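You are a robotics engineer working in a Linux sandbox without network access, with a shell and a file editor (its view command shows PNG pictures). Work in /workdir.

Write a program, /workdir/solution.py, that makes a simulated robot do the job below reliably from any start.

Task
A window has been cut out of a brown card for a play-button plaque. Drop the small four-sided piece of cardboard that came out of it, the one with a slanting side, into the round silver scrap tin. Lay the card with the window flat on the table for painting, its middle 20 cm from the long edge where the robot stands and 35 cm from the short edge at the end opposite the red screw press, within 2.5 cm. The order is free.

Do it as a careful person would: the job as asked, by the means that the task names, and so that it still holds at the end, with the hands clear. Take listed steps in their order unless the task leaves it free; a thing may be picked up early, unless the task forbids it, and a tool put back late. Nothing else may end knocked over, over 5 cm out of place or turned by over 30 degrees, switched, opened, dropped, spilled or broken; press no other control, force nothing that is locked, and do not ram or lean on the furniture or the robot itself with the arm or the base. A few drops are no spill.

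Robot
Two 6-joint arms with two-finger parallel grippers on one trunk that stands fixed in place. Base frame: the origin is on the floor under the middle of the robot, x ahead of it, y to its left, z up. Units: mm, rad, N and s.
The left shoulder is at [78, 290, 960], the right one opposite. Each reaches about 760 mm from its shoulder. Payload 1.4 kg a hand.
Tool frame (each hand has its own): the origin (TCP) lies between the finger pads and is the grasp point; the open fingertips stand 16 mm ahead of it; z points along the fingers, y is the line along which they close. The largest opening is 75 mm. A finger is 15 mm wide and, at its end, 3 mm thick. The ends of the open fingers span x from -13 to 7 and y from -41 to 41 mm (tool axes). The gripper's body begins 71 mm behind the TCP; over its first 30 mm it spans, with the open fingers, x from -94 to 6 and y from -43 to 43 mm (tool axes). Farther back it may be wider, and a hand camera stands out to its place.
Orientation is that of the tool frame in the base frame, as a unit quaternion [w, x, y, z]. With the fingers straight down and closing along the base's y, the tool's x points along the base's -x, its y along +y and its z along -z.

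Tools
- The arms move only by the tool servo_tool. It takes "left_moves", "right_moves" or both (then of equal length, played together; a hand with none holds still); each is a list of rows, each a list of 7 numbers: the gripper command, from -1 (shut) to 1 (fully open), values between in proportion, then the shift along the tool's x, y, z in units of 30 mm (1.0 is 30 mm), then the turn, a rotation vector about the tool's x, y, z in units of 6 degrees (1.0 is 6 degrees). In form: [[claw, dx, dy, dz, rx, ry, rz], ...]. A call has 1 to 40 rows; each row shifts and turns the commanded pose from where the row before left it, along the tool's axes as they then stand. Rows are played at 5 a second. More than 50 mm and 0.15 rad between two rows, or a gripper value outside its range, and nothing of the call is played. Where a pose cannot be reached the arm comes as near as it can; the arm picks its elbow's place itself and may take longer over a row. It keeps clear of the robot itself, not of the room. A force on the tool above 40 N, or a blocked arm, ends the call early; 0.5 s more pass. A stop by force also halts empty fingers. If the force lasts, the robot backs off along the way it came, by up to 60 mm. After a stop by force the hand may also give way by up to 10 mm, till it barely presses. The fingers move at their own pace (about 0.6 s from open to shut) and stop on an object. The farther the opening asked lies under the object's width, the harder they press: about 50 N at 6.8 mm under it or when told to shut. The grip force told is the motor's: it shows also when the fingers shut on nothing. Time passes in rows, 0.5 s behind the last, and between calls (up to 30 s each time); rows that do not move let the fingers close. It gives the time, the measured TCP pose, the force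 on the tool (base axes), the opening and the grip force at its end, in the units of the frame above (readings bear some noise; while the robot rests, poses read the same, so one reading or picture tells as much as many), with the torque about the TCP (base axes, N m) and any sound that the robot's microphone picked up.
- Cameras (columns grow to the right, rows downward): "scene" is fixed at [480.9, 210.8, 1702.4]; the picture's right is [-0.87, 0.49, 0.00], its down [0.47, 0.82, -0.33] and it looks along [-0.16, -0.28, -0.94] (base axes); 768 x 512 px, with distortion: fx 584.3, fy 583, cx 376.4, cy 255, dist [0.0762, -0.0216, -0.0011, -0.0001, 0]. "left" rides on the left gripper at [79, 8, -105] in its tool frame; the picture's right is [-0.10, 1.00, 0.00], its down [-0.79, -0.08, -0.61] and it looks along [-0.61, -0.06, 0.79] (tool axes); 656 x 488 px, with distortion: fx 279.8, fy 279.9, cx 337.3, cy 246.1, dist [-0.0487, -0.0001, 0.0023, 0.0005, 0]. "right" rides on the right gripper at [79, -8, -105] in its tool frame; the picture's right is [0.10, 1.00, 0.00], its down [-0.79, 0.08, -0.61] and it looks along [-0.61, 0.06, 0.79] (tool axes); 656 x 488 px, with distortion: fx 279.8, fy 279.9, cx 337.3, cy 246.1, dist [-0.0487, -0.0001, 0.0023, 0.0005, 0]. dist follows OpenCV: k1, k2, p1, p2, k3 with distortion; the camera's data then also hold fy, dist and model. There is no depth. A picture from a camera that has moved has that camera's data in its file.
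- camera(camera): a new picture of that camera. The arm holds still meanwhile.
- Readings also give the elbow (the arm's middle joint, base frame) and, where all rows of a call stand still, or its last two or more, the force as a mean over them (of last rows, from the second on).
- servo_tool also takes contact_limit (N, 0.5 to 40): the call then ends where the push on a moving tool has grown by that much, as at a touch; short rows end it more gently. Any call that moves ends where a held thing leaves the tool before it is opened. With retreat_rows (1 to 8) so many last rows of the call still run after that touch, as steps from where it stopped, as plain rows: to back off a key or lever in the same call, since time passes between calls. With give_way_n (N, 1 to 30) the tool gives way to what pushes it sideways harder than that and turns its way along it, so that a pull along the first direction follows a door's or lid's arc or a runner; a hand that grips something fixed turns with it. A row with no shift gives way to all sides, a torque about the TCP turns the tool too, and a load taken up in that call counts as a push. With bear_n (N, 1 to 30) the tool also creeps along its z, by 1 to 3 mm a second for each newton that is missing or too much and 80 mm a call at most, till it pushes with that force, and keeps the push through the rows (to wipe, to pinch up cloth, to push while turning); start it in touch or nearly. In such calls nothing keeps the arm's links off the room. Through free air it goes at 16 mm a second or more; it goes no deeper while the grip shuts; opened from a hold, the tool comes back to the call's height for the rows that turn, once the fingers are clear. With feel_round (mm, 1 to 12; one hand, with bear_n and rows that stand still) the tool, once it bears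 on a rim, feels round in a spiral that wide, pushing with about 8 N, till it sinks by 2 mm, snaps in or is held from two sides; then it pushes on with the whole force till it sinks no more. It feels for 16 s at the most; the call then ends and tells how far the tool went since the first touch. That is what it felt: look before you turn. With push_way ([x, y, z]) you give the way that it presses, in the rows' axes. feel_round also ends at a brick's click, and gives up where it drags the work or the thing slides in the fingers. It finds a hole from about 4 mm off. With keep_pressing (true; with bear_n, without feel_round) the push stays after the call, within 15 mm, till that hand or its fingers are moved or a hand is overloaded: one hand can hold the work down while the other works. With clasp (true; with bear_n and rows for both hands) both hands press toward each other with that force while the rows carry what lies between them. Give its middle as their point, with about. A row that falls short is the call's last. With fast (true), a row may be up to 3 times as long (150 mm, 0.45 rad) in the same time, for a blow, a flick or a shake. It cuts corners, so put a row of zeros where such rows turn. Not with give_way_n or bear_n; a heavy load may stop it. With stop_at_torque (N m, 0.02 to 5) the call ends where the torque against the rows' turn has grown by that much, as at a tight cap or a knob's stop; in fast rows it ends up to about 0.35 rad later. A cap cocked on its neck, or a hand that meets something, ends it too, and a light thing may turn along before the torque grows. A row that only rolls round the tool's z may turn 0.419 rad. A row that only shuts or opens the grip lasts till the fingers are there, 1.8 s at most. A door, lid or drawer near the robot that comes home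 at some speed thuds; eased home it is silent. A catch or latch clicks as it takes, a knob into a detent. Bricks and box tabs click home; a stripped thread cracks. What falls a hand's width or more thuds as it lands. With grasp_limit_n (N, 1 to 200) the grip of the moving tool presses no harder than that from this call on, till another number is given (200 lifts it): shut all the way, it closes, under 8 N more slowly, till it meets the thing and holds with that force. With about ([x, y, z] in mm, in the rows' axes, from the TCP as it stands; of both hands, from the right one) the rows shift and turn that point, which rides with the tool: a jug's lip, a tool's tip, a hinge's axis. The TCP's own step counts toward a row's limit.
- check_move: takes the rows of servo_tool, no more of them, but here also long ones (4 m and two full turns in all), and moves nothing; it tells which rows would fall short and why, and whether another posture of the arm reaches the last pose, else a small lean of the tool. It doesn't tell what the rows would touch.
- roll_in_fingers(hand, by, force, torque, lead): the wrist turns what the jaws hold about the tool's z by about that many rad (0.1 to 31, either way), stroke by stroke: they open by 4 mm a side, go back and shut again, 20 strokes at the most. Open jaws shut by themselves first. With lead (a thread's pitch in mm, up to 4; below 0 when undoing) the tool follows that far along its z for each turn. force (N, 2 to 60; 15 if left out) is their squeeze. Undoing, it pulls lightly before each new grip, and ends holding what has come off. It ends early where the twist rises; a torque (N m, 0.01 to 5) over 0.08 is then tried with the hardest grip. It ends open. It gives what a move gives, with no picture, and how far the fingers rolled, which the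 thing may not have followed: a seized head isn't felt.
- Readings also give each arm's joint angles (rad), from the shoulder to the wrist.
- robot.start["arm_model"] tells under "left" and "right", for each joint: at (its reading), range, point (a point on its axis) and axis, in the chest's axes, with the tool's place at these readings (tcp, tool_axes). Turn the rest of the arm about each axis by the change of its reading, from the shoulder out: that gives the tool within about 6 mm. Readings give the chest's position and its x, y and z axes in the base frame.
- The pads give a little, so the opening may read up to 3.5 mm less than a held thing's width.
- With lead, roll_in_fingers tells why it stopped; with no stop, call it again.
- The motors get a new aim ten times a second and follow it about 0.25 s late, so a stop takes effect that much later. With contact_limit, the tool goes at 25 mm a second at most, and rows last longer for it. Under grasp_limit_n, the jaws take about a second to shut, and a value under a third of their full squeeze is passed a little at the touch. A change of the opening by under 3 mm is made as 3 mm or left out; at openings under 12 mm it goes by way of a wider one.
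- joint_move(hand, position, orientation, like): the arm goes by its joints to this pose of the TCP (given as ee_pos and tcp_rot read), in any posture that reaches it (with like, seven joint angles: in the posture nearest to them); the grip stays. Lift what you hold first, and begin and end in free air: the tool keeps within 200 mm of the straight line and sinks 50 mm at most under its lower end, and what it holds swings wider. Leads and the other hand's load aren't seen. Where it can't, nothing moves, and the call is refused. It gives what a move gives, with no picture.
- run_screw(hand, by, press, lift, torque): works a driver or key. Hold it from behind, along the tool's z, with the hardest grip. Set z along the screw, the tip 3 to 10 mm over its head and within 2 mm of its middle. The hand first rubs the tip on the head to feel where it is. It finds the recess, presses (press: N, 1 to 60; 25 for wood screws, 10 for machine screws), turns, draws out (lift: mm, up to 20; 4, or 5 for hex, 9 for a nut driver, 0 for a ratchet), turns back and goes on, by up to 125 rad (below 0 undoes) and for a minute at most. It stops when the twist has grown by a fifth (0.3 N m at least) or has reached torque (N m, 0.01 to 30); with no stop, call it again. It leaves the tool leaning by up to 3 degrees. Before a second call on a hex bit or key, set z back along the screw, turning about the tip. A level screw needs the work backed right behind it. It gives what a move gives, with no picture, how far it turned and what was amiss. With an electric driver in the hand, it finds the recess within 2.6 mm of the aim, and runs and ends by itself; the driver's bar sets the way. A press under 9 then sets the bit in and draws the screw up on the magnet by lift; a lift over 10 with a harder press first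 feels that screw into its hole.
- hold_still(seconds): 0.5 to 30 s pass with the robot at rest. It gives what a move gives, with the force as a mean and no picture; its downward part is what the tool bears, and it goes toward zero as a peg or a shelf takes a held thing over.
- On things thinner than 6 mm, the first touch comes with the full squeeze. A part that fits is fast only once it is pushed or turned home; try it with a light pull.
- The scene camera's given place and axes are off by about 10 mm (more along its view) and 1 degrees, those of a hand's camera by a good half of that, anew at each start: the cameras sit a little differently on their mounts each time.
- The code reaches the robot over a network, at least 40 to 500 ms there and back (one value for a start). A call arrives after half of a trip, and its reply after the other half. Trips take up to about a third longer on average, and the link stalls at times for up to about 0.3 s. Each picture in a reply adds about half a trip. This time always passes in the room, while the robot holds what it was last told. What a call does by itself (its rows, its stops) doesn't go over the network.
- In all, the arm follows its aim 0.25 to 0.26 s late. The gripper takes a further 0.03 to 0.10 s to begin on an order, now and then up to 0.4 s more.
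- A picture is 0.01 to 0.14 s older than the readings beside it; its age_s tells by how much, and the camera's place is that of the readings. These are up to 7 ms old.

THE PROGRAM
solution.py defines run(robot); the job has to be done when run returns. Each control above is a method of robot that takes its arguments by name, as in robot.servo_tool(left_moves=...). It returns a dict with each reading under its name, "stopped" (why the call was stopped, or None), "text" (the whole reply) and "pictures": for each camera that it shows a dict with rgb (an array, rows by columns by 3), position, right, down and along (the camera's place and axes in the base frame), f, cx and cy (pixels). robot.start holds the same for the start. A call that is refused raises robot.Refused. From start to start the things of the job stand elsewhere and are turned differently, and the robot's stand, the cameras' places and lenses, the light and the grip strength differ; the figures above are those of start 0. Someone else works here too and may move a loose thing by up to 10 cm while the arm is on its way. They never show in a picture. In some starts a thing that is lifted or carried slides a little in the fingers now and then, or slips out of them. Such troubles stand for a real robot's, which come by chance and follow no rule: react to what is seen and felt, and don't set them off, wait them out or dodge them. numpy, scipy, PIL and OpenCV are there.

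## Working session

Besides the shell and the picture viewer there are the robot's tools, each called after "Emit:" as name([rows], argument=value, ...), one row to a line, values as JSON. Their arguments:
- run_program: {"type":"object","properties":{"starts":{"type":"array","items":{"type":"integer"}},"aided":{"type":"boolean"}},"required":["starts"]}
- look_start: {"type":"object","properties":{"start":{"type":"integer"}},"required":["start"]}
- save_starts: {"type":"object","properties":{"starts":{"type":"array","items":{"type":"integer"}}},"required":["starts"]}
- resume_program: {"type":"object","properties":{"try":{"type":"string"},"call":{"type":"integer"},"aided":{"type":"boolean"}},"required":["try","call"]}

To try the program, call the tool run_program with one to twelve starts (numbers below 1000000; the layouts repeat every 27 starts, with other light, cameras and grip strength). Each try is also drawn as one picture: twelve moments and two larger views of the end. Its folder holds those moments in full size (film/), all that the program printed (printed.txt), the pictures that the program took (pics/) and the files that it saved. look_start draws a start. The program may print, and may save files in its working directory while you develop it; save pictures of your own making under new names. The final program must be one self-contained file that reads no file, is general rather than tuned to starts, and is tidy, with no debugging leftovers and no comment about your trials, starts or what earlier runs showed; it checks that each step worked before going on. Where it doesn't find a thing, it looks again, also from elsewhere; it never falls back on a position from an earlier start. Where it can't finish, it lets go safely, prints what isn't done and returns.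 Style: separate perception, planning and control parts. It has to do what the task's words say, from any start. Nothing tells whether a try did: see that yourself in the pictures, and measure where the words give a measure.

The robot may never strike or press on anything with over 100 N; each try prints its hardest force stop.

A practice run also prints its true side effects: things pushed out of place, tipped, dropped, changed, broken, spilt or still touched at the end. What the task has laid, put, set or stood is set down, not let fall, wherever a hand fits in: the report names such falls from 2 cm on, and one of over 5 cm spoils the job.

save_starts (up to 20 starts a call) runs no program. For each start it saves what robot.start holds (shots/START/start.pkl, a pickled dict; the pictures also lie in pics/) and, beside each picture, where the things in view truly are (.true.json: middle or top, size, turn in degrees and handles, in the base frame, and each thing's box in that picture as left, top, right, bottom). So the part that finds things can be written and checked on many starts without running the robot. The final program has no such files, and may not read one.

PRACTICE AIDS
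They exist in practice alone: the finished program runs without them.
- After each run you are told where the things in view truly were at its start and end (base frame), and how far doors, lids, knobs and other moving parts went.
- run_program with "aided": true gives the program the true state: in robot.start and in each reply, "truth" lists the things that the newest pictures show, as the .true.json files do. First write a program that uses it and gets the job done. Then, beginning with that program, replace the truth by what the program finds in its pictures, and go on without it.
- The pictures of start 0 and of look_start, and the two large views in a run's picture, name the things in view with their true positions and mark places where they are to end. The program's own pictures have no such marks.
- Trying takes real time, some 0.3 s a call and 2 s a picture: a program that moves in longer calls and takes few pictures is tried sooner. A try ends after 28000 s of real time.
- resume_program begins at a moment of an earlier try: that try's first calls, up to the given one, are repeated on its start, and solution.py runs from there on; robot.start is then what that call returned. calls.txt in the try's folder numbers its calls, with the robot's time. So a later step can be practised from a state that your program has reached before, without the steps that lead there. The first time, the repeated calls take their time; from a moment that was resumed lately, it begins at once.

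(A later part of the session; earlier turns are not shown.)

Emit:
run_program(starts=[0])

```text
start 0: the program ran to its end; ended at 118 s after 84 calls; force stops 0; side effects: none; picture: runs/010_start0/film.png
truly, at the start (base frame, mm): cardboard cut-out middle [424.0, -90.0, 761.0], turned -90.0 degrees; scrap tin middle [504.0, -230.0, 781.0], turned 157.0 degrees; window card middle [450.0, 220.0, 761.0], turned -90.0 degrees; front strip top [450.0, -400.0, 760.0], turned -90.0 degrees; cardboard offcut middle [499.0, -247.0, 765.0], turned 165.0 degrees; cardboard offcut middle [504.0, -230.0, 765.0], turned 159.0 degrees; cardboard offcut middle [510.0, -213.0, 765.0], turned 153.0 degrees; sponge middle [650.0, 325.0, 776.0]
truly, at the end (base frame, mm): cardboard cut-out middle [506.0, -229.0, 782.0], turned -77.0 degrees; scrap tin middle [504.0, -230.0, 781.0], turned 157.0 degrees; window card middle [519.0, 45.0, 761.0], turned -39.0 degrees; front strip top [450.0, -400.0, 760.0], turned -90.0 degrees; cardboard offcut middle [499.0, -247.0, 765.0], turned 165.0 degrees; cardboard offcut middle [510.0, -213.0, 765.0], turned 153.0 degrees; press-out ring middle [638.0, -590.0, 775.0], turned -90.0 degrees; sponge middle [650.0, 325.0, 776.0]
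truly, parts that move: board clip turns from 0 (shut) to 28 (open) degrees: -0 at the start, -0 to -0 on the way, -0 at the end
7948966, width=12.5, opening=36.0, pitch=np.float64(0.0), flipped=False)
DBG look left {'card': ([450.0, 218.5], -0.4, False)} tin None z 759.5 [ 1.   1.8 -1.8] True
DBG settle [-3.5 -0.4  0. ] [0.4 0.8 0. ]
DBG settle [ 2.  -0.3  0. ] [-0.  -0.1  0. ]
DBG settle [ 2.4 -0.   0. ] [-0.1 -0.3  0.1]
DBG settle [0.7 0.4 0. ] [-0.1 -0.1  0. ]
DBG look left {'card': ([450.1, 220.7], -0.2, False)} tin None z 759.3 [ 1.2  2.1 -1.8] True
DBG settle [0.7 2.3 0. ] [ 0.2 -0.2 -0.2]
DBG settle [-1.6  2.   0. ] [ 0.1  0.  -0.1]
DBG settle [-2.  -1.3  0. ] [-0.1  0.1  0.2]
DBG settle [ 0.1 -0.8  0. ] [-0.1 -0.2  0.1]
DBG touch 14.145897424257669 0.1705665589028058 -7.0
DBG touch 4.0 -0.12943344109714872 -11.0
DBG look left {'card': ([450.2, 220.6], -0.2, False)} tin None z 758.9 [ 1.3  2.3 -1.8] True
DBG closed 10.7
DBG lay 50.0
DBG height 10.5 10.7
DBG height 12.299999999999955 10.7
DBG settle [-0.6  0.8  0. ] [-0.2 -0.4  0.5]
DBG height 12.299999999999955 10.7
DBG touch 16.299999999999955 3.3999999999999773 -9.199999999999932
DBG touch 4.0 2.8999999999999773 -13.199999999999932
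DBG look left {'card': ([521.2, 28.8], 50.3, False)} tin [ 497.8 -233.2  804.2] z 760.3 [ 1.2  2.3 -1.8] True
DBG edges 202.905256240207 367.2549170701931 [518.54551891  46.13767134]
DBG Grip(point=(-4.0, 29.3), across=1.5707963267948966, width=12.5, opening=36.0, pitch=np.float64(0.0), flipped=False)
DBG look left {'card': ([523.8, 34.6], 50.7, False)} tin None z 762.8 [ 1.2  2.3 -1.8] True
DBG settle [-2.5  1.4  0. ] [-0.9  0.6  0.1]
DBG settle [ 1.  -1.6  0. ] [ 0.2 -0.1  0.2]
DBG settle [0.4 0.  0. ] [ 0.2 -0.1  0.1]
DBG look left {'card': ([522.5, 34.1], 50.5, False)} tin None z 762.3 [ 1.3  2.3 -1.8] True
DBG settle [-0.5 -1.   0. ] [ 0.3 -0.1  0.3]
DBG touch 16.088510395033836 0.6412730547150431 -8.568308071793695
DBG touch 4.0 -0.05872694528488864 -12.568308071793695
DBG look left {'card': ([523.3, 34.2], 50.5, False)} tin None z 761.6 [ 1.4  2.3 -1.8] True
DBG closed 10.7
DBG lay 0.0
DBG height 14.199999999999932 10.7
DBG height 7.7999999999999545 10.7
DBG settle [2.1 0.8 0. ] [ 0.5 -0.2  0.2]
DBG settle [0.9 0.9 0. ] [0.1 0.1 0.2]
DBG height 7.599999999999909 10.7
DBG touch 21.800000000000068 0.5 -7.0
DBG touch 4.0 0.1999999999999318 -11.0
DBG look left {'card': ([518.3, 39.6], 50.6, False)} tin [ 498.1 -232.8  804.3] z 760.7 [ 1.1  2.3 -1.8] True
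DBG edges 199.46338256428146 356.65261576487035 [518.93413179  46.22167035]
Done: the cut-out is in the tin and the card lies at its place.
```

```bash
cd /workdir && ls && cat src/a_head.py src/b_perception.py
```

```text
dev
pics
runs
shots
solution.py
src
start0
view
"""Drop the cardboard cut-out into the scrap tin and lay the window card at its place.

Parts: things and geometry, perception, planning, control, the job.
Units are mm, rad, N and s; places are in the robot's base frame.
"""
from dataclasses import dataclass, replace

import cv2
import numpy as np
from scipy import ndimage
from scipy.optimize import least_squares
from scipy.spatial.transform import Rotation

# ======================================================================================
# The things of the job and the hand
# ======================================================================================

# Outlines about each thing's middle: outer ones run anticlockwise, the window clockwise.
CUT_OUT = [np.array([[-29.5, -24.7], [2.2, -24.7], [8.8, -13.0], [24.3, 10.4],
                     [29.4, 23.7], [-28.0, 24.7]])]
WINDOW_CARD = [np.array([[-54.0, -36.2], [54.0, -35.7], [54.3, 34.4], [-54.2, 36.3]]),
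               np.array([[-36.8, 23.7], [19.2, 22.6], [14.8, 10.4], [-0.9, -13.3],
                         [-7.5, -24.6], [-38.4, -24.5]])]
SHAPES = {"cut-out": CUT_OUT, "card": WINDOW_CARD}
THICKNESS = 2.6
TIN_RADIUS, TIN_WALL, TIN_HEIGHT = 38.0, 2.0, 42.0

FROM_LONG_EDGE, FROM_SHORT_EDGE, TOLERANCE = 200.0, 350.0, 25.0

FULL_OPENING = 75.0
TIP = np.array([0.0, 0.0, 16.0])              # between the fingertips, tool frame
TIP_CORNER = np.array([5.3, 39.5, 16.0])      # of an open finger, as its camera sees it
HOVER = 55.0                                  # fingertips over the table for the close look
OVER_TIN = 50.0                               # above the dropping pose for the look at the tin
RELEASE = 8.0                                 # opening beyond a thing's width that lets it go
CARRY = 11.0                                  # the card over the table on its way
PINCH_FORCE = 8.0
SIDES = {"left": 1.0, "right": -1.0}
UP = np.array([0.0, 0.0, 1.0])
deg = np.radians


# ======================================================================================
# Geometry
# ======================================================================================

def turn(rotvec):
    return cv2.Rodrigues(np.array(rotvec, float))[0]


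def rotvec_of(matrix):
    return Rotation.from_matrix(matrix).as_rotvec()


def turn2(angle):
    c, s = np.cos(angle), np.sin(angle)
    return np.array([[c, -s], [s, c]])


def heading(vector):
    return np.arctan2(vector[1], vector[0])


def wrap(angle):
    return (angle + np.pi) % (2 * np.pi) - np.pi


def norm(vector):
    return np.linalg.norm(vector, axis=-1)


@dataclass
class Pose:
    R: np.ndarray
    p: np.ndarray

    def __matmul__(self, other):
        return Pose(self.R @ other.R, self.R @ other.p + self.p)

    def inverse(self):
        return Pose(self.R.T, -self.R.T @ self.p)

    def apply(self, points):
        return points @ self.R.T + self.p

    def shifted(self, shift):
        return Pose(self.R, self.p + shift)


def turn_about(point, rotvec):
    R = turn(rotvec)
    return Pose(R, point - R @ point)


def sides_of(loops):
    """Start and end points of all sides of these polygons."""
    return np.vstack(loops), np.vstack([np.roll(loop, -1, axis=0) for loop in loops])


def offsets_from_sides(points, starts, ends):
    """Signed distance of each point from the nearest of these 2-d segments."""
    length = norm(ends - starts)
    way = (ends - starts) / length[:, None]
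    d = points[:, None] - starts[None]
    along = (d * way).sum(axis=2)
    across = d[..., 0] * way[:, 1] - d[..., 1] * way[:, 0]
    distance = np.hypot(across, np.maximum(0.0, np.maximum(-along, along - length)))
    nearest = np.arange(len(points)), distance.argmin(axis=1)
    return np.copysign(distance[nearest], across[nearest])


def points_round(loop, step):
    return np.vstack([np.linspace(a, b, max(1, int(norm(b - a) / step)), endpoint=False)
                      for a, b in zip(*sides_of([loop]))])


@dataclass
class Flat:
    """A piece of cardboard lying on the table."""
    shape: list
    xy: np.ndarray
    yaw: float
    mirrored: bool = False

    def place(self, local):
        return (np.asarray(local) * [1.0, -1.0 if self.mirrored else 1.0]) @ turn2(self.yaw).T + self.xy

    def loops(self):
        return [self.place(loop[::-1] if self.mirrored else loop) for loop in self.shape]


@dataclass
class Edge:
    """An edge of the table top: the line inward . xy = offset."""
    inward: np.ndarray
    offset: float

    def distance(self, xy):
        return xy @ self.inward - self.offset


# ======================================================================================
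# Perception
# ======================================================================================

class View:
    """A picture with the pose of its camera (axes: right, down, along)."""

    def __init__(self, picture):
        rgb = np.asarray(picture["rgb"], np.float32)
        self.f = picture["f"]
        self.K = np.array([[self.f, 0.0, picture["cx"]],
                           [0.0, picture.get("fy", self.f), picture["cy"]], [0.0, 0.0, 1.0]])
        self.dist = np.array(picture.get("dist", np.zeros(5)), float)
        axes = np.array([picture["right"], picture["down"], picture["along"]], float).T
        self.pose = Pose(turn(rotvec_of(axes)), np.array(picture["position"], float))
        self.smooth = cv2.GaussianBlur(rgb, (0, 0), 0.7)
        self.blue_light = cv2.GaussianBlur((rgb[..., 2] / 255.0) ** 2.2, (0, 0), 0.7)
        self.outlines = brown_outlines(self)

    def rays(self, pixels):
        """Pixels as undistorted points at depth 1."""
        until = (cv2.TERM_CRITERIA_COUNT | cv2.TERM_CRITERIA_EPS, 30, 1e-9)
        pixels = np.asarray(pixels, float).reshape(-1, 1, 2)
        return cv2.undistortPointsIter(pixels, self.K, self.dist, None, None, until).reshape(-1, 2)

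    def on_plane(self, rays, z):
        """Where the rays meet the level plane at height z; far away if they don't."""
        ways = np.c_[rays, np.ones(len(rays))] @ self.pose.R.T
        reach = (self.pose.p[2] - z) / np.maximum(-ways[:, 2], 1e-3)
        return self.pose.p[:2] + ways[:, :2] * reach[:, None]

    def pixels(self, points):
        """Pixels of these points; those beyond the lens's field come out off the picture."""
        local = self.pose.inverse().apply(points)
        x, y = (local[:, :2] / np.maximum(local[:, 2:], 1e-3)).T
        k1, k2, p1, p2, k3 = self.dist
        r2 = np.minimum(x * x + y * y, 9.0)
        gain = 1.0 + r2 * (k1 + r2 * (k2 + r2 * k3))
        bent = np.c_[x * gain + 2 * p1 * x * y + p2 * (r2 + 2 * x * x),
                     y * gain + p1 * (r2 + 2 * y * y) + 2 * p2 * x * y]
        field = 1.3 * norm(self.K[:2, 2]) / self.f
        return np.where((r2 < field ** 2)[:, None], bent * np.diag(self.K)[:2] + self.K[:2, 2], -99.0)

    def colours(self, pixels):
        """Colours at these pixels; black off the picture."""
        return np.stack([sample(self.smooth[..., k], pixels) for k in range(3)], axis=-1)

    def colours_at(self, xy, z):
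        """Colours of these points of the level plane at height z."""
        flat = xy.reshape(-1, 2)
        return self.colours(self.pixels(np.c_[flat, np.full(len(flat), z)]).reshape(xy.shape))


def sample(image, pixels):
    return ndimage.map_coordinates(image, [pixels[..., 1], pixels[..., 0]], order=1)


def warmth(rgb):
    return (rgb[..., 0] - rgb[..., 2]) / (rgb[..., 0] + rgb[..., 2] + 20.0)


def robust(misses, scale):
    """Residuals whose squares grow only slowly beyond the scale."""
    return np.sign(misses) * np.sqrt(np.log1p((misses / scale) ** 2))


def normals_of(curve):
    tangent = np.roll(curve, -2, axis=0) - np.roll(curve, 2, axis=0)
    return np.c_[-tangent[:, 1], tangent[:, 0]] / (norm(tangent)[:, None] + 1e-9)


# ---------------------------------------------------------------------------- cardboard

def brown_outlines(view):
    """For each brown patch, the rays through its boundary where that borders on the pale table."""
    brown = (warmth(view.smooth) > 0.13) & (view.smooth[..., 0] > 70)
    count, labels, stats, _ = cv2.connectedComponentsWithStats(brown.astype(np.uint8))
    outlines = []
    for label in range(1, count):
        if stats[label, cv2.CC_STAT_AREA] < 120:
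            continue
        contours, _ = cv2.findContours((labels == label).astype(np.uint8),
                                       cv2.RETR_CCOMP, cv2.CHAIN_APPROX_NONE)
        parts = [sharp_boundary(view, c[:, 0].astype(float)) for c in contours if len(c) >= 20]
        if sum(map(len, parts)) >= 40:
            outlines.append(view.rays(np.vstack(parts)))
    return outlines


def sharp_boundary(view, contour):
    """Moves a contour's points onto the rise in blue from the cardboard to the table."""
    contour = ndimage.gaussian_filter1d(contour, 1.5, axis=0, mode="wrap")
    normals = normals_of(contour)
    steps = np.arange(-3.0, 6.01, 0.25)
    blue = sample(view.blue_light, contour[:, None] + normals[:, None] * steps[:, None])
    rise, middles = np.diff(blue, axis=1), steps[1:] - 0.125
    near_peak = abs(middles - middles[rise.argmax(axis=1)][:, None]) < 2.0
    weight = np.clip(rise - 0.3 * rise.max(axis=1, keepdims=True), 0.0, None) * near_peak
    shift = weight @ middles / (weight.sum(axis=1) + 1e-9)
    beyond = blue[:, -6:].min(axis=1)
    clear = (beyond > 2.2 * blue[:, :4].mean(axis=1)) & (beyond > 0.12) & (shift > -1.5) & (shift < 4.0)
    return (contour + normals * shift[:, None])[clear]


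def silhouette(flat, camera, table_z):
    """The flat's sides as the camera sees them: the lower rim of those that face it."""
    starts, ends = sides_of(flat.loops())
    way, to_camera = ends - starts, camera.p[:2] - starts
    facing = to_camera[:, 0] * way[:, 1] > to_camera[:, 1] * way[:, 0]
    z = table_z + np.where(facing, 0.0, THICKNESS)
    seen = [(np.c_[xy, z] - camera.p) @ camera.R for xy in (starts, ends)]
    return [s[:, :2] / np.maximum(s[:, 2:], 1.0) for s in seen]


def rough_matches(points, shape):
    """The best few placings of the shape on these table points, by a search over a grid."""
    cells = np.stack(np.meshgrid(*[np.arange(-130.0, 131.0, 2.0)] * 2, indexing="ij"), axis=-1)
    gap = abs(offsets_from_sides(cells.reshape(-1, 2), *sides_of(shape))).reshape(cells.shape[:2])
    gap = np.minimum(gap, 8.0)
    points = points[::max(1, len(points) // 60)]
    middle = points.mean(axis=0)
    shifts = np.stack(np.meshgrid(*[np.arange(-32.0, 33.0, 4.0)] * 2), axis=-1).reshape(-1, 2)
    matches = []
    for mirrored in (False, True):
        flip = np.array([1.0, -1.0 if mirrored else 1.0])
        for yaw in deg(np.arange(-180.0, 180.0, 6.0)):
            local = ((points - middle) @ turn2(yaw) * flip)[None] + shifts[:, None]
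            index = np.clip(np.rint((local + 130.0) / 2.0).astype(int), 0, len(gap) - 1)
            cost = gap[index[..., 0], index[..., 1]].mean(axis=1)
            xy = middle - turn2(yaw) @ (shifts[cost.argmin()] * flip)
            matches.append((cost.min(), Flat(shape, xy, yaw, mirrored)))
    best = []
    for cost, flat in sorted(matches, key=lambda match: match[0]):
        if cost < 4.5 and all(flat.mirrored != other.mirrored or abs(wrap(flat.yaw - other.yaw)) > 0.4
                              for other in best):
            best.append(flat)
    return best[:3]


@dataclass
class Sighting:
    """A flat fitted to an outline, with what that tells of the camera's lean and the table."""
    flat: Flat
    outline: np.ndarray
    lean: np.ndarray
    table_z: float
    misfit: float = np.inf


def fit_flats(view, sightings, lean_sd, height_sd):
    """Fits the flats' places, the camera's lean and the table's height to the outlines together."""
    lean, table_z = sightings[0].lean, sightings[0].table_z
    outlines = [s.outline[::max(1, len(s.outline) // 200)] for s in sightings]

    def unpack(x):
        camera = Pose(turn([x[0] / 100, x[1] / 100, 0.0]) @ view.pose.R, view.pose.p)
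        flats = [Flat(s.flat.shape, place[:2], place[2] / 50, s.flat.mirrored)
                 for s, place in zip(sightings, x[3:].reshape(-1, 3))]
        return camera, table_z + x[2], flats

    def misses(x):
        camera, z, flats = unpack(x)
        return [view.f * offsets_from_sides(outline, *silhouette(flat, camera, z))
                for flat, outline in zip(flats, outlines)]

    def residuals(x, scale):
        return np.r_[0.6 * robust(np.concatenate(misses(x)), scale), x[:2] / 100 / lean_sd, x[2] / height_sd]

    x = np.r_[lean[:2] * 100, 0.0, np.concatenate([[*s.flat.xy, s.flat.yaw * 50] for s in sightings])]
    for scale in (3.0, 0.5):
        x = least_squares(residuals, x, args=(scale,), method="lm", diff_step=1e-6,
                          xtol=1e-5, ftol=1e-4, max_nfev=400).x
    camera, z, flats = unpack(x)
    fitted = []
    for sighting, flat, miss in zip(sightings, flats, misses(x)):
        whole = np.mean(abs(miss) < 1.0) > 0.75 and is_covered(view, flat, sighting.outline, camera, z)
        fitted.append(Sighting(flat, sighting.outline, np.r_[x[:2] / 100, 0.0], z,
                               np.minimum(abs(miss), 2.0).mean() if whole else np.inf))
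    return fitted


def is_covered(view, flat, outline, camera, table_z):
    """Whether most of each of the flat's loops shows in the outline."""
    for loop in flat.loops():
        rim = points_round(loop, 4.0)
        seen = (np.c_[rim, np.full(len(rim), table_z + THICKNESS / 2)] - camera.p) @ camera.R
        gap = norm((seen[:, :2] / seen[:, 2:])[:, None] - outline[None]).min(axis=1)
        if np.mean(gap * seen[:, 2] < 1.5 + 2.0 * seen[:, 2] / view.f) < 0.6:
            return False
    return True


def find_flat(view, shape, table_z, lean_sd, height_sd):
    """The sighting of this shape that fits best, or None. Without table_z, its size gives that."""
    area = cv2.contourArea(shape[0].astype(np.float32))
    best = None
    for outline in view.outlines:
        z = view.pose.p[2] - 100.0 if table_z is None else table_z
        points = view.on_plane(outline, z)
        share = cv2.contourArea(cv2.convexHull(points.astype(np.float32))) / area
        if table_z is None:
            z = view.pose.p[2] - 100.0 / np.sqrt(max(share, 1e-9))
            points, share = view.on_plane(outline, z), 1.0
        if not (0.5 < share < 1.7 and 500.0 < z < 950.0 and norm(points.mean(axis=0)) < 1000.0):
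            continue
        for flat in rough_matches(points, shape):
            fitted, = fit_flats(view, [Sighting(flat, outline, np.zeros(3), z)], lean_sd, height_sd)
            plausible = abs(fitted.table_z - z) < 4 * height_sd and norm(fitted.lean) < 4 * lean_sd + 0.02
            if plausible and fitted.misfit < (best.misfit if best else 0.6):
                best = fitted
    return best


# ---------------------------------------------------------------------------- fingertips

def find_fingertip(brightness, guess):
    """The end of the dark finger that points up the picture near this pixel, or None."""
    zoom = 4
    left, top = int(guess[0]) - 45, int(guess[1]) - 45
    window = cv2.resize(brightness[top:top + 110, left:left + 90], None, fx=zoom, fy=zoom,
                        interpolation=cv2.INTER_CUBIC)
    finger, ground = np.percentile(window[-10 * zoom:], 10), np.percentile(window, 65)
    count, labels, stats, _ = cv2.connectedComponentsWithStats(
        (window < 0.55 * finger + 0.45 * ground).astype(np.uint8))
    if count < 2 or ground < 1.5 * finger:
        return None
    rows, columns = np.nonzero(labels == 1 + stats[1:, cv2.CC_STAT_AREA].argmax())
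    end = rows < rows.min() + 2 * zoom
    lower = (rows > rows.min() + 9 * zoom) & (rows <= rows.min() + 10 * zoom)
    if rows.min() == 0 or np.ptp(columns[end]) > 9 * zoom or not 4 < lower.sum() / zoom ** 2 < 18:
        return None
    return np.array([left + (columns[end].mean() + 0.5) / zoom - 0.5, top + rows.min() / zoom - 0.5])


def mount_from_fingertips(views, nominal):
    """The camera's pose in the tool frame, from pictures of the open fingers; None if unclear."""
    view = views[-1]
    brightness = np.max([v.smooth.max(axis=2) for v in views], axis=0)
    corners = TIP_CORNER * [[1, -1, 1], [1, 1, 1]]
    expected = nominal.inverse().apply(corners)
    tips = [find_fingertip(brightness, view.K[:2] @ point / point[2]) for point in expected]
    if tips[0] is None or tips[1] is None:
        return None
    rays = view.rays(tips)

    def mount(x):
        return nominal @ Pose(turn(x[:3] * deg(0.4)), x[3:] * [4.0, 4.0, 6.0])

    def residuals(x):
        seen = mount(x).inverse().apply(corners)
        return np.r_[(seen[:, :2] / seen[:, 2:] - rays).ravel() * view.f / 0.25, x]

    fit = least_squares(residuals, np.zeros(6))
    return mount(fit.x) if norm(fit.fun) < 6.5 else None


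# ---------------------------------------------------------------------------------- tin

def circle(radius, count):
    angles = np.linspace(0.0, 2 * np.pi, count, endpoint=False)
    return radius * np.c_[np.cos(angles), np.sin(angles)]


def rim_candidates(view, rim_z):
    """Places where the picture, laid onto the rim's plane, shows a circle of the tin's size."""
    step = 2.0
    grid = np.stack(np.meshgrid(np.arange(150.0, 900.0, step), np.arange(-650.0, 650.0, step),
                                indexing="ij"), axis=-1)
    light = np.log(view.colours_at(grid, rim_z).mean(axis=2) + 20.0)
    gx, gy = (ndimage.gaussian_filter(light, 1.0, order=order) for order in ((1, 0), (0, 1)))
    strength = gx * gx + gy * gy + 0.02 ** 2
    u, v = np.meshgrid(*[np.arange(-50.0, 51.0, step)] * 2, indexing="ij")
    ring = np.exp(-0.5 * ((np.hypot(u, v) - TIN_RADIUS) / 2.0) ** 2)
    ring /= ring.sum()
    angle = 2 * np.arctan2(v, u)
    score = (cv2.filter2D((gx * gx - gy * gy) / strength, -1, ring * np.cos(angle))
             + cv2.filter2D(2 * gx * gy / strength, -1, ring * np.sin(angle)))
    peaks = (score == ndimage.maximum_filter(score, 15)) & (score > 0.25)
    return grid[peaks][np.argsort(-score[peaks])][:8]


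def fit_rim(view, middle, height_sd):
    """Fits the rim's middle to the picture's edges; gives it and the share of the rim seen."""
    rim = np.c_[circle(TIN_RADIUS, 90), np.zeros(90)]
    light = np.log(view.smooth.mean(axis=2) + 20.0)
    pixel = norm(middle - view.pose.p) / view.f
    guess, share = middle, 0.0
    for span in (6.0, 3.0, 2.0):
        curve = view.pixels(middle + rim)
        normals = normals_of(curve)
        steps = np.linspace(-1.0, 1.0, 25) * max(2.0, span / pixel)
        profile = sample(light, curve[:, None] + normals[:, None] * steps[:, None])
        slope = np.gradient(profile, steps, axis=1)
        found = curve + normals * steps[slope.argmax(axis=1)][:, None]
        clear = (slope.max(axis=1) > 0.04) & (profile.min(axis=1) > 0)
        if clear.sum() < 30:
            return middle, 0.0

        def misses(centre):
            return ((view.pixels(centre + rim) - found) * normals).sum(axis=1)[clear] * pixel

        middle = least_squares(lambda c: np.r_[robust(misses(c), 1.0), 4.0 * (c[2] - guess[2]) / height_sd],
                               middle).x
        share = np.sum(abs(misses(middle)) < max(1.5, pixel)) / len(rim)
    return middle, share


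def looks_like_tin(view, middle):
    """Whether the circle is grey metal in shade, perhaps with brown scraps, amid pale table."""
    inside = view.colours_at(middle[:2] + np.vstack([circle(r, 40) for r in range(6, 35, 4)]), middle[2])
    around = np.percentile(view.colours_at(middle[:2] + circle(52.0, 60), middle[2]).mean(axis=1), 60)
    light = inside.mean(axis=1)
    grey = np.ptp(inside, axis=1) < 0.42 * inside.max(axis=1)
    grey &= warmth(inside) < 0.08
    varied = np.percentile(light, 95) > 1.5 * np.percentile(light, 5)
    return around > 100 and np.median(light) < 0.65 * around and grey.mean() > 0.4 and varied


def find_tin(view, table_z, height_sd):
    """The middle of the tin's rim, or None."""
    best, best_share = None, 0.65
    for xy in rim_candidates(view, table_z + TIN_HEIGHT):
        middle, share = fit_rim(view, np.r_[xy, table_z + TIN_HEIGHT], height_sd)
        if (share > best_share and abs(middle[2] - table_z - TIN_HEIGHT) < 3 * height_sd
                and looks_like_tin(view, middle)):
            best, best_share = middle, share
    return best


# ---------------------------------------------------------------------- table and press

def table_border(view, flat, table_z):
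    """Table points on the border of the bare top round this flat, and points within it."""
    near = flat.place(flat.shape[0] * 1.35)
    colours = view.colours_at(points_round(near, 4.0), table_z)
    colours = colours[colours.mean(axis=1) > 0.8 * np.percentile(colours.mean(axis=1), 70)]
    image = cv2.GaussianBlur(view.smooth, (0, 0), 0.8)
    light = image.mean(axis=2)
    slope = np.hypot(*np.gradient(np.log(light + 20.0)))
    bare = ((abs(warmth(image) - np.median(warmth(colours))) < 0.035)
            & (light > 0.6 * np.median(colours.mean(axis=1))) & (slope < 0.03))
    _, labels = cv2.connectedComponents(cv2.morphologyEx(bare.astype(np.uint8), cv2.MORPH_OPEN,
                                                         np.ones((3, 3), np.uint8)), connectivity=4)
    ring = view.pixels(np.c_[points_round(near, 4.0), np.full(len(points_round(near, 4.0)), table_z)])
    touched = ndimage.map_coordinates(labels, ring.T[::-1], order=0)
    top = np.isin(labels, touched[touched > 0]).astype(np.uint8)
    contours, _ = cv2.findContours(top, cv2.RETR_EXTERNAL, cv2.CHAIN_APPROX_NONE)
    border, outward = [np.zeros((0, 2))], [np.zeros((0, 2))]
    for contour in (c[:, 0].astype(float) for c in contours if len(c) > 60):
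        contour = ndimage.gaussian_filter1d(contour, 3.0, axis=0, mode="wrap")
        normals = normals_of(contour)
        steps = np.arange(-2.0, 7.1, 0.5)
        blue = sample(view.blue_light, contour[:, None] + normals[:, None] * steps[:, None])
        change = abs(np.gradient(blue, axis=1))
        found = contour + normals * steps[change.argmax(axis=1)][:, None]
        free = blue.min(axis=1) > 0.2 * blue[:, 0]
        here = view.on_plane(view.rays(found), table_z)
        border.append(here[free & (norm(here - flat.xy) < 650.0)])
    rows, columns = np.nonzero(top[::6, ::6])
    within = view.on_plane(view.rays(6 * np.c_[columns, rows]), table_z) if len(rows) else border[0]
    return np.vstack(border), within[norm(within - flat.xy) < 650.0]


def find_edge(border, within, inward, spread):
    """The straight edge with the bare top on its one side, facing about this way, or None."""
    if len(border) < 40 or len(within) < 40:
        return None
    best, support = None, 40
    for angle in heading(inward) + np.arange(-spread, spread, deg(0.5)):
        way = turn2(angle)[:, 0]
        depth = border @ way
        limit = np.percentile(within @ way, 12) + 3.0
        for offset in np.unique(np.rint(depth[depth < limit] / 2.0)) * 2.0:
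            count = np.sum(abs(depth - offset) < 2.0)
            if count > support:
                best, support = Edge(way, offset), count
    if best is None:
        return None
    for reach in (4.0, 2.5):
        points = border[abs(best.distance(border)) < reach]
        middle = points.mean(axis=0)
        along, across = np.linalg.svd(points - middle, full_matrices=False)[2]
        way = across * np.sign(across @ best.inward)
        best = Edge(way, middle @ way)
    return best if np.ptp(points @ along) > 90.0 else None


def table_edges(view, flat, table_z, press_way):
    """The long edge by the robot and the short edge away from the press; None where not seen."""
    border, within = table_border(view, flat, table_z)
    long_edge = find_edge(border, within, np.array([1.0, 0.0]), deg(35))
    if long_edge is None:
        return None, None
    inward = turn2(np.pi / 2) @ long_edge.inward
    inward *= np.sign(inward @ press_way)
    short_edge = find_edge(border[long_edge.distance(border) > 8.0], within, inward, deg(4))
    return long_edge, short_edge


def red_patch(view):
    """The way to the largest deep red thing in the picture, and the solid angle that it fills."""
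    r, g, b = np.moveaxis(view.smooth, 2, 0)
    red = (r > 45) & (r > 1.7 * g) & (r > 1.45 * b) & (g < 1.15 * b + 5)
    count, labels = cv2.connectedComponents(cv2.dilate(red.astype(np.uint8), np.ones((15, 15), np.uint8)))
    best = UP, 0.0
    for label in range(1, count):
        rows, columns = np.nonzero(red & (labels == label))
        ways = np.c_[view.rays(np.c_[columns, rows]), np.ones(len(rows))]
        size = np.sum(norm(ways) ** -3.0) / view.f ** 2
        if size > best[1]:
            best = view.pose.R @ ways.mean(axis=0), size
    return best
```

```bash
cd /workdir && cat src/c_planning.py src/d_control.py
```

```text
# ======================================================================================
# Planning
# ======================================================================================

class Chain:
    """The kinematics of one arm, in the base frame."""

    def __init__(self, start, side):
        model = start["arm_model"][side]
        chest = Pose(np.array(start["chest axes"], float).T, np.array(start["chest position"], float))
        self.moving = [i for i, axis in enumerate(model["axis"]) if any(axis)]
        self.at, self.limits, points, axes = (np.array(model[key], float)[self.moving]
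                                              for key in ("at", "range", "point", "axis"))
        self.points = chest.apply(points)
        self.axes = axes @ chest.R.T / norm(axes)[:, None]
        self.tool = chest @ Pose(turn(rotvec_of(np.array(model["tool_axes"]).T)), np.array(model["tcp"]))
        self.limits[2, 0] = max(self.limits[2, 0], 0.35)      # keep the elbow bent

    def forward(self, joints):
        """The tool's pose, the joints' axes and a point on each."""
        link, axes, points = Pose(np.eye(3), np.zeros(3)), [], []
        for point, axis, change in zip(self.points, self.axes, joints - self.at):
            axes.append(link.R @ axis)
            points.append(link.apply(point))
            link = link @ turn_about(point, axis * change)
        return link @ self.tool, np.array(axes), np.array(points)

    def solve(self, target):
        """Joint angles for this pose of the tool, or None."""
        joints = self.at.copy()
        for _ in range(30):
            tool, axes, points = self.forward(joints)
            miss = np.r_[target.p - tool.p, 200.0 * rotvec_of(target.R @ tool.R.T)]
            if norm(miss) < 0.5:
                return joints
            jacobian = np.c_[np.cross(axes, tool.p - points), 200.0 * axes]
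            step = np.linalg.solve(jacobian @ jacobian.T + 50.0 * np.eye(6), jacobian @ miss)
            joints += step * min(1.0, 0.5 / abs(step).max())
            joints[2] = max(joints[2], 0.1)
        return None

    def reaches(self, target, margin=0.13):
        joints = self.solve(target)
        return joints is not None and min((joints - self.limits[:, 0]).min(),
                                          (self.limits[:, 1] - joints).min()) > margin

    def bearing(self, xy):
        return heading(xy[:2] - self.points[0, :2])


def orientation(yaw, pitch, roll=0.0):
    """Fingers down, rolled, swung forward by pitch, and facing yaw; the camera is behind them."""
    return turn(UP * yaw) @ np.diag([-1.0, 1.0, -1.0]) @ turn([0.0, -pitch, 0.0]) @ turn([roll, 0.0, 0.0])


def hand_points(opening):
    """Points all over the fingers, the gripper's front and the camera, in the tool frame."""
    points = []
    for back in np.r_[0.0:60.0:4.0, 60.0:120.0:10.0]:
        far = np.interp(back, [0, 26, 38, 46, 54, 60], [-7, -32, -47, -61, -83, -94])
        thick = np.interp(back, [0, 18, 70], [3, 7, 26])
        points += [[x, sign * y, TIP[2] - back] for x in np.linspace(far, 7.0, int((7 - far) / 5) + 1)
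                   for y in (opening / 2, opening / 2 + thick) for sign in (-1, 1)]
    points += [[x, y, z] for x in (60, 80, 100) for y in (-25, 0, 25) for z in (-92, -110, -128)]
    return np.array(points, float)


def gap_to_tin(points, tin):
    """The least distance between these points and the tin's wall."""
    if tin is None:
        return np.inf
    beside = abs(norm(points[:, :2] - tin[:2]) - TIN_RADIUS - TIN_WALL / 2)
    return np.hypot(beside, np.maximum(points[:, 2] - tin[2], 0.0)).min() - TIN_WALL / 2


def viewing_pose(chain, mount, point, distance, yaw, least_pitch):
    """The steepest pose in reach whose camera sees the point just clear of the fingertips."""
    for pitch in np.arange(least_pitch, deg(56), deg(5)):
        R = orientation(yaw, pitch)
        sight = R @ mount.R @ [0.0, -np.sin(deg(17)), np.cos(deg(17))]
        pose = Pose(R, point - distance * sight - R @ mount.p)
        if chain.reaches(pose):
            return pose
    return None


@dataclass
class Grip:
    """A way to pinch a flat with the fingertips down on the table, in the flat's own frame."""
    point: tuple
    across: float        # direction of the line along which the fingers close
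    width: float
    opening: float       # of the fingers as they come down
    pitch: float = 0.0
    flipped: bool = False

    def pose(self, flat, table_z):
        line = flat.place(turn2(self.across)[:, 0]) - flat.xy
        R = orientation(heading(line) + (np.pi / 2 if self.flipped else -np.pi / 2), self.pitch)
        lowest = TIP + [min(5.0, 25.0 * self.pitch), 0.0, 0.0]
        return Pose(R, np.r_[flat.place(self.point), table_z] - R @ lowest)


CUT_OUT_GRIPS = [Grip((-11.0, 0.0), np.pi / 2, 49.0, 68.0)]
CARD_GRIPS = [Grip((-4.0, 29.3), np.pi / 2, 12.5, 36.0), Grip((-22.0, 29.6), np.pi / 2, 12.5, 36.0),
              Grip((-23.0, -30.3), np.pi / 2, 11.5, 36.0)]


def grip_choices(grips):
    """All variants of these grips, the most upright first."""
    for pitch in deg(np.arange(0.0, 41.0, 5.0)):
        for grip in grips:
            for flipped in (False, True):
                yield replace(grip, pitch=pitch, flipped=flipped)


def is_feasible(chain, grip, flat, table_z, tin, gap):
    pose = grip.pose(flat, table_z)
    return (abs(wrap(heading(-pose.R[:, 0]) - chain.bearing(pose.p))) < deg(110)
            and gap_to_tin(pose.apply(hand_points(grip.opening)), tin) > gap
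            and chain.reaches(pose) and chain.reaches(pose.shifted(UP * HOVER)))


def plan_pick(chain, flat, table_z, tin):
    """A grip for the cut-out, or None."""
    for gap in (14.0, 9.0, 5.0):
        for grip in grip_choices(CUT_OUT_GRIPS):
            if is_feasible(chain, grip, flat, table_z, tin, gap):
                return grip
    return None


def plan_lay(chain, card, goal, table_z, tin):
    """A grip for the card and how the card is to lie at the goal, or None."""
    for gap in (14.0, 6.0):
        for grip in grip_choices(CARD_GRIPS):
            if not is_feasible(chain, grip, card, table_z, tin, gap):
                continue
            for change in deg([0, -15, 15, -30, 30, -50, 50, -70, 70, -90, 90]):
                laid = replace(card, xy=goal, yaw=card.yaw + change)
                rim = points_round(laid.loops()[0], 5.0)
                if (gap_to_tin(np.c_[rim, np.full(len(rim), table_z)], tin) > gap
                        and is_feasible(chain, grip, laid, table_z, tin, gap)):
                    return grip, laid
    return None


def plan_drop(chain, held, width, tin):
    """The pose in which the held outline (tool frame) dips aslant into the tin, or None."""
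    hand, table_z = hand_points(width + RELEASE), tin[2] - TIN_HEIGHT
    options = []
    for yaw in chain.bearing(tin) + deg([0, -20, 20, -45, 45]):
        for pitch in deg([30, 40, 45, 50, 55]):
            for roll in deg([0, -15, 15, -30, 30]):
                R = orientation(yaw, pitch, roll)
                piece = held @ R.T
                middle, radius = cv2.minEnclosingCircle(piece[:, :2].astype(np.float32))
                pose = Pose(R, np.r_[tin[:2] - middle, table_z + 16.0 - piece[:, 2].min()])
                while gap_to_tin(pose.apply(hand), tin) < 7.0 or pose.apply(hand)[:, 2].min() < table_z + 20.0:
                    pose = pose.shifted(2.0 * UP)
                dip = tin[2] - pose.apply(held)[:, 2].min()
                merit = (min(TIN_RADIUS - radius, 7.0) + 0.15 * min(dip, 15.0)
                         - 2.0 * abs(roll) - 2.0 * pitch - abs(yaw - chain.bearing(tin)))
                options.append((merit, pose))
    for _, pose in sorted(options, key=lambda option: -option[0]):
        if chain.reaches(pose) and chain.reaches(pose.shifted(UP * OVER_TIN)):
            return pose
    return None


def goal_between(long_edge, short_edge):
    return np.linalg.solve([long_edge.inward, short_edge.inward],
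                           [long_edge.offset + FROM_LONG_EDGE, short_edge.offset + FROM_SHORT_EDGE])


# ======================================================================================
# Control
# ======================================================================================

class Arm:
    """One arm: its moves, its camera, and what has been learnt of the errors of its readings."""

    def __init__(self, robot, side):
        self.robot, self.side = robot, side
        self.chain = Chain(robot.start, side)
        self.take_readings(robot.start)
        self.command, self.asked_opening = self.read, FULL_OPENING
        self.open_views = [View(robot.start["pictures"][side])]
        self.given_mount = self.read.inverse() @ self.open_views[0].pose
        self.mount, self.mount_known = self.given_mount, False
        self.wrist_errors, self.lean_sd, self.yaw_known = np.zeros(3), deg(3.0), False
        self.table_z, self.height_sd = None, 20.0

    def take_readings(self, reply):
        w, x, y, z = reply[self.side + "_tcp_rot"]
        self.read = Pose(Rotation.from_quat([x, y, z, w]).as_matrix(),
                         np.array(reply[self.side + "_ee_pos"], float))
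        self.joints = np.array(reply[self.side + "_joint angles"], float)[self.chain.moving]
        self.opening = reply[self.side + "_opening"]

    # The tool truly stands turned about its TCP, as if the wrist joints read wrong.

    def wrist_axes(self, joints):
        return self.chain.forward(joints)[1][3:].T

    @property
    def tool(self):
        return Pose(turn(self.wrist_axes(self.joints) @ self.wrist_errors) @ self.read.R, self.read.p)

    def reading_for(self, target):
        joints = self.chain.solve(target)
        axes = self.wrist_axes(self.joints if joints is None else joints)
        return Pose(turn(-axes @ self.wrist_errors) @ target.R, target.p)

    def learn_turn(self, rotvec):
        self.wrist_errors += np.linalg.lstsq(self.wrist_axes(self.joints), rotvec, rcond=0.1)[0]

    def picture(self):
        """A new view from the hand's camera, with the camera's corrected pose."""
        view = View(self.robot.camera(camera=self.side)["pictures"][self.side])
        self.read = view.pose @ self.given_mount.inverse()
        if not self.mount_known and self.opening > FULL_OPENING - 0.5:
            self.open_views.append(view)
            mount = mount_from_fingertips(self.open_views, self.given_mount) if len(self.open_views) > 2 else None
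            if mount is not None:
                self.mount, self.mount_known = mount, True
        view.pose = self.tool @ self.mount
        return view

    def play(self, command, pace, rests=0, **limits):
        """Leads the commanded pose straight to this one, pace mm a row. False if cut short."""
        shift, rotvec = command.p - self.command.p, rotvec_of(self.command.R.T @ command.R)
        count = int(np.clip(np.ceil(max(norm(shift) / pace, norm(rotvec) / min(0.12, 0.008 * pace))), 1, 36))
        claw = 2.0 * self.asked_opening / FULL_OPENING - 1.0
        rows = [[claw, *(shift @ self.command.R @ turn(rotvec * i / count) / count / 30.0),
                 *(rotvec / count / deg(6.0))] for i in range(count)]
        rows += [[claw] + [0.0] * 6] * rests
        reply = self.robot.servo_tool(**{self.side + "_moves": np.array(rows).tolist()}, **limits)
        self.take_readings(reply)
        whole = not reply["stopped"] and "out of reach" not in reply["text"]
        if not whole:
            print("DBG short:", [l for l in reply["text"].split("\n") if "reach" in l or "stopped" in l])
        self.command = command if whole else self.read
        return whole

    def move(self, target, pace=30.0):
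        return self.play(self.reading_for(target), pace)

    def shift(self, shift, pace=12.0):
        return self.play(self.command.shifted(shift), pace)

    def settle(self, target, within, height_within=np.inf, angle_within=deg(0.6)):
        """Takes up what the soft joints leave between the tool and the target."""
        for _ in range(6):
            tool = self.tool
            shift, rotvec = target.p - tool.p, rotvec_of(target.R @ tool.R.T)
            if abs(shift[2]) < height_within:
                shift[2] = 0.0
            tilt = rotvec @ tool.R * [1.0, 0.4, 0.4]
            print("DBG settle", shift.round(1), np.degrees(rotvec @ tool.R).round(1))
            if norm(shift) < within and norm(tilt) < angle_within:
                return True
            if not self.play(Pose(turn(rotvec) @ self.command.R, self.command.p + shift), 12.0):
                return False
        return norm(shift) < 2 * within and norm(tilt) < 2 * angle_within

    def glide(self, target, step=45.0):
        """Goes straight to the target in short stretches, each steered by where the tool is."""
        start = self.tool
        rotvec = rotvec_of(target.R @ start.R.T)
        count = int(np.ceil(max(norm(target.p - start.p) / step, norm(rotvec) / deg(15), 1.0)))
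        for share in np.arange(1, count + 1) / count:
            aim = self.reading_for(Pose(turn(share * rotvec) @ start.R, start.p + share * (target.p - start.p)))
            command = Pose(aim.R @ self.read.R.T @ self.command.R, self.command.p + aim.p - self.read.p)
            if not self.play(command, 12.0):
                return False
        return True

    def rise(self, height):
        """Goes straight up till the TCP is at about this height."""
        target = Pose(self.tool.R, np.r_[self.read.p[:2], height])
        if self.read.p[2] < height - 3.0:
            return self.move(target.shifted(7.0 * UP), 12.0)
        return True

    def holds(self, width):
        return abs(self.opening - width + 1.0) < 4.5

    def set_fingers(self, opening, **limits):
        self.asked_opening = opening
        return self.play(self.command, 30.0, rests=2, **limits)

    def touch_down(self, expected_z):
        """Lowers the hand till the table stops it and it bears on it lightly."""
        drop = max(self.read.p[2] - expected_z + 4.0, self.command.p[2] - expected_z + 7.0)
        for _ in range(5):
            before = self.read.p[2]
            if not self.shift(-drop * UP, pace=4.0):
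                return False
            print("DBG touch", drop, self.read.p[2] - expected_z, self.command.p[2] - expected_z)
            if drop <= 4.0 and before - self.read.p[2] < 0.7 and self.read.p[2] < expected_z + 5.0:
                return True
            drop = 4.0
        return False
```

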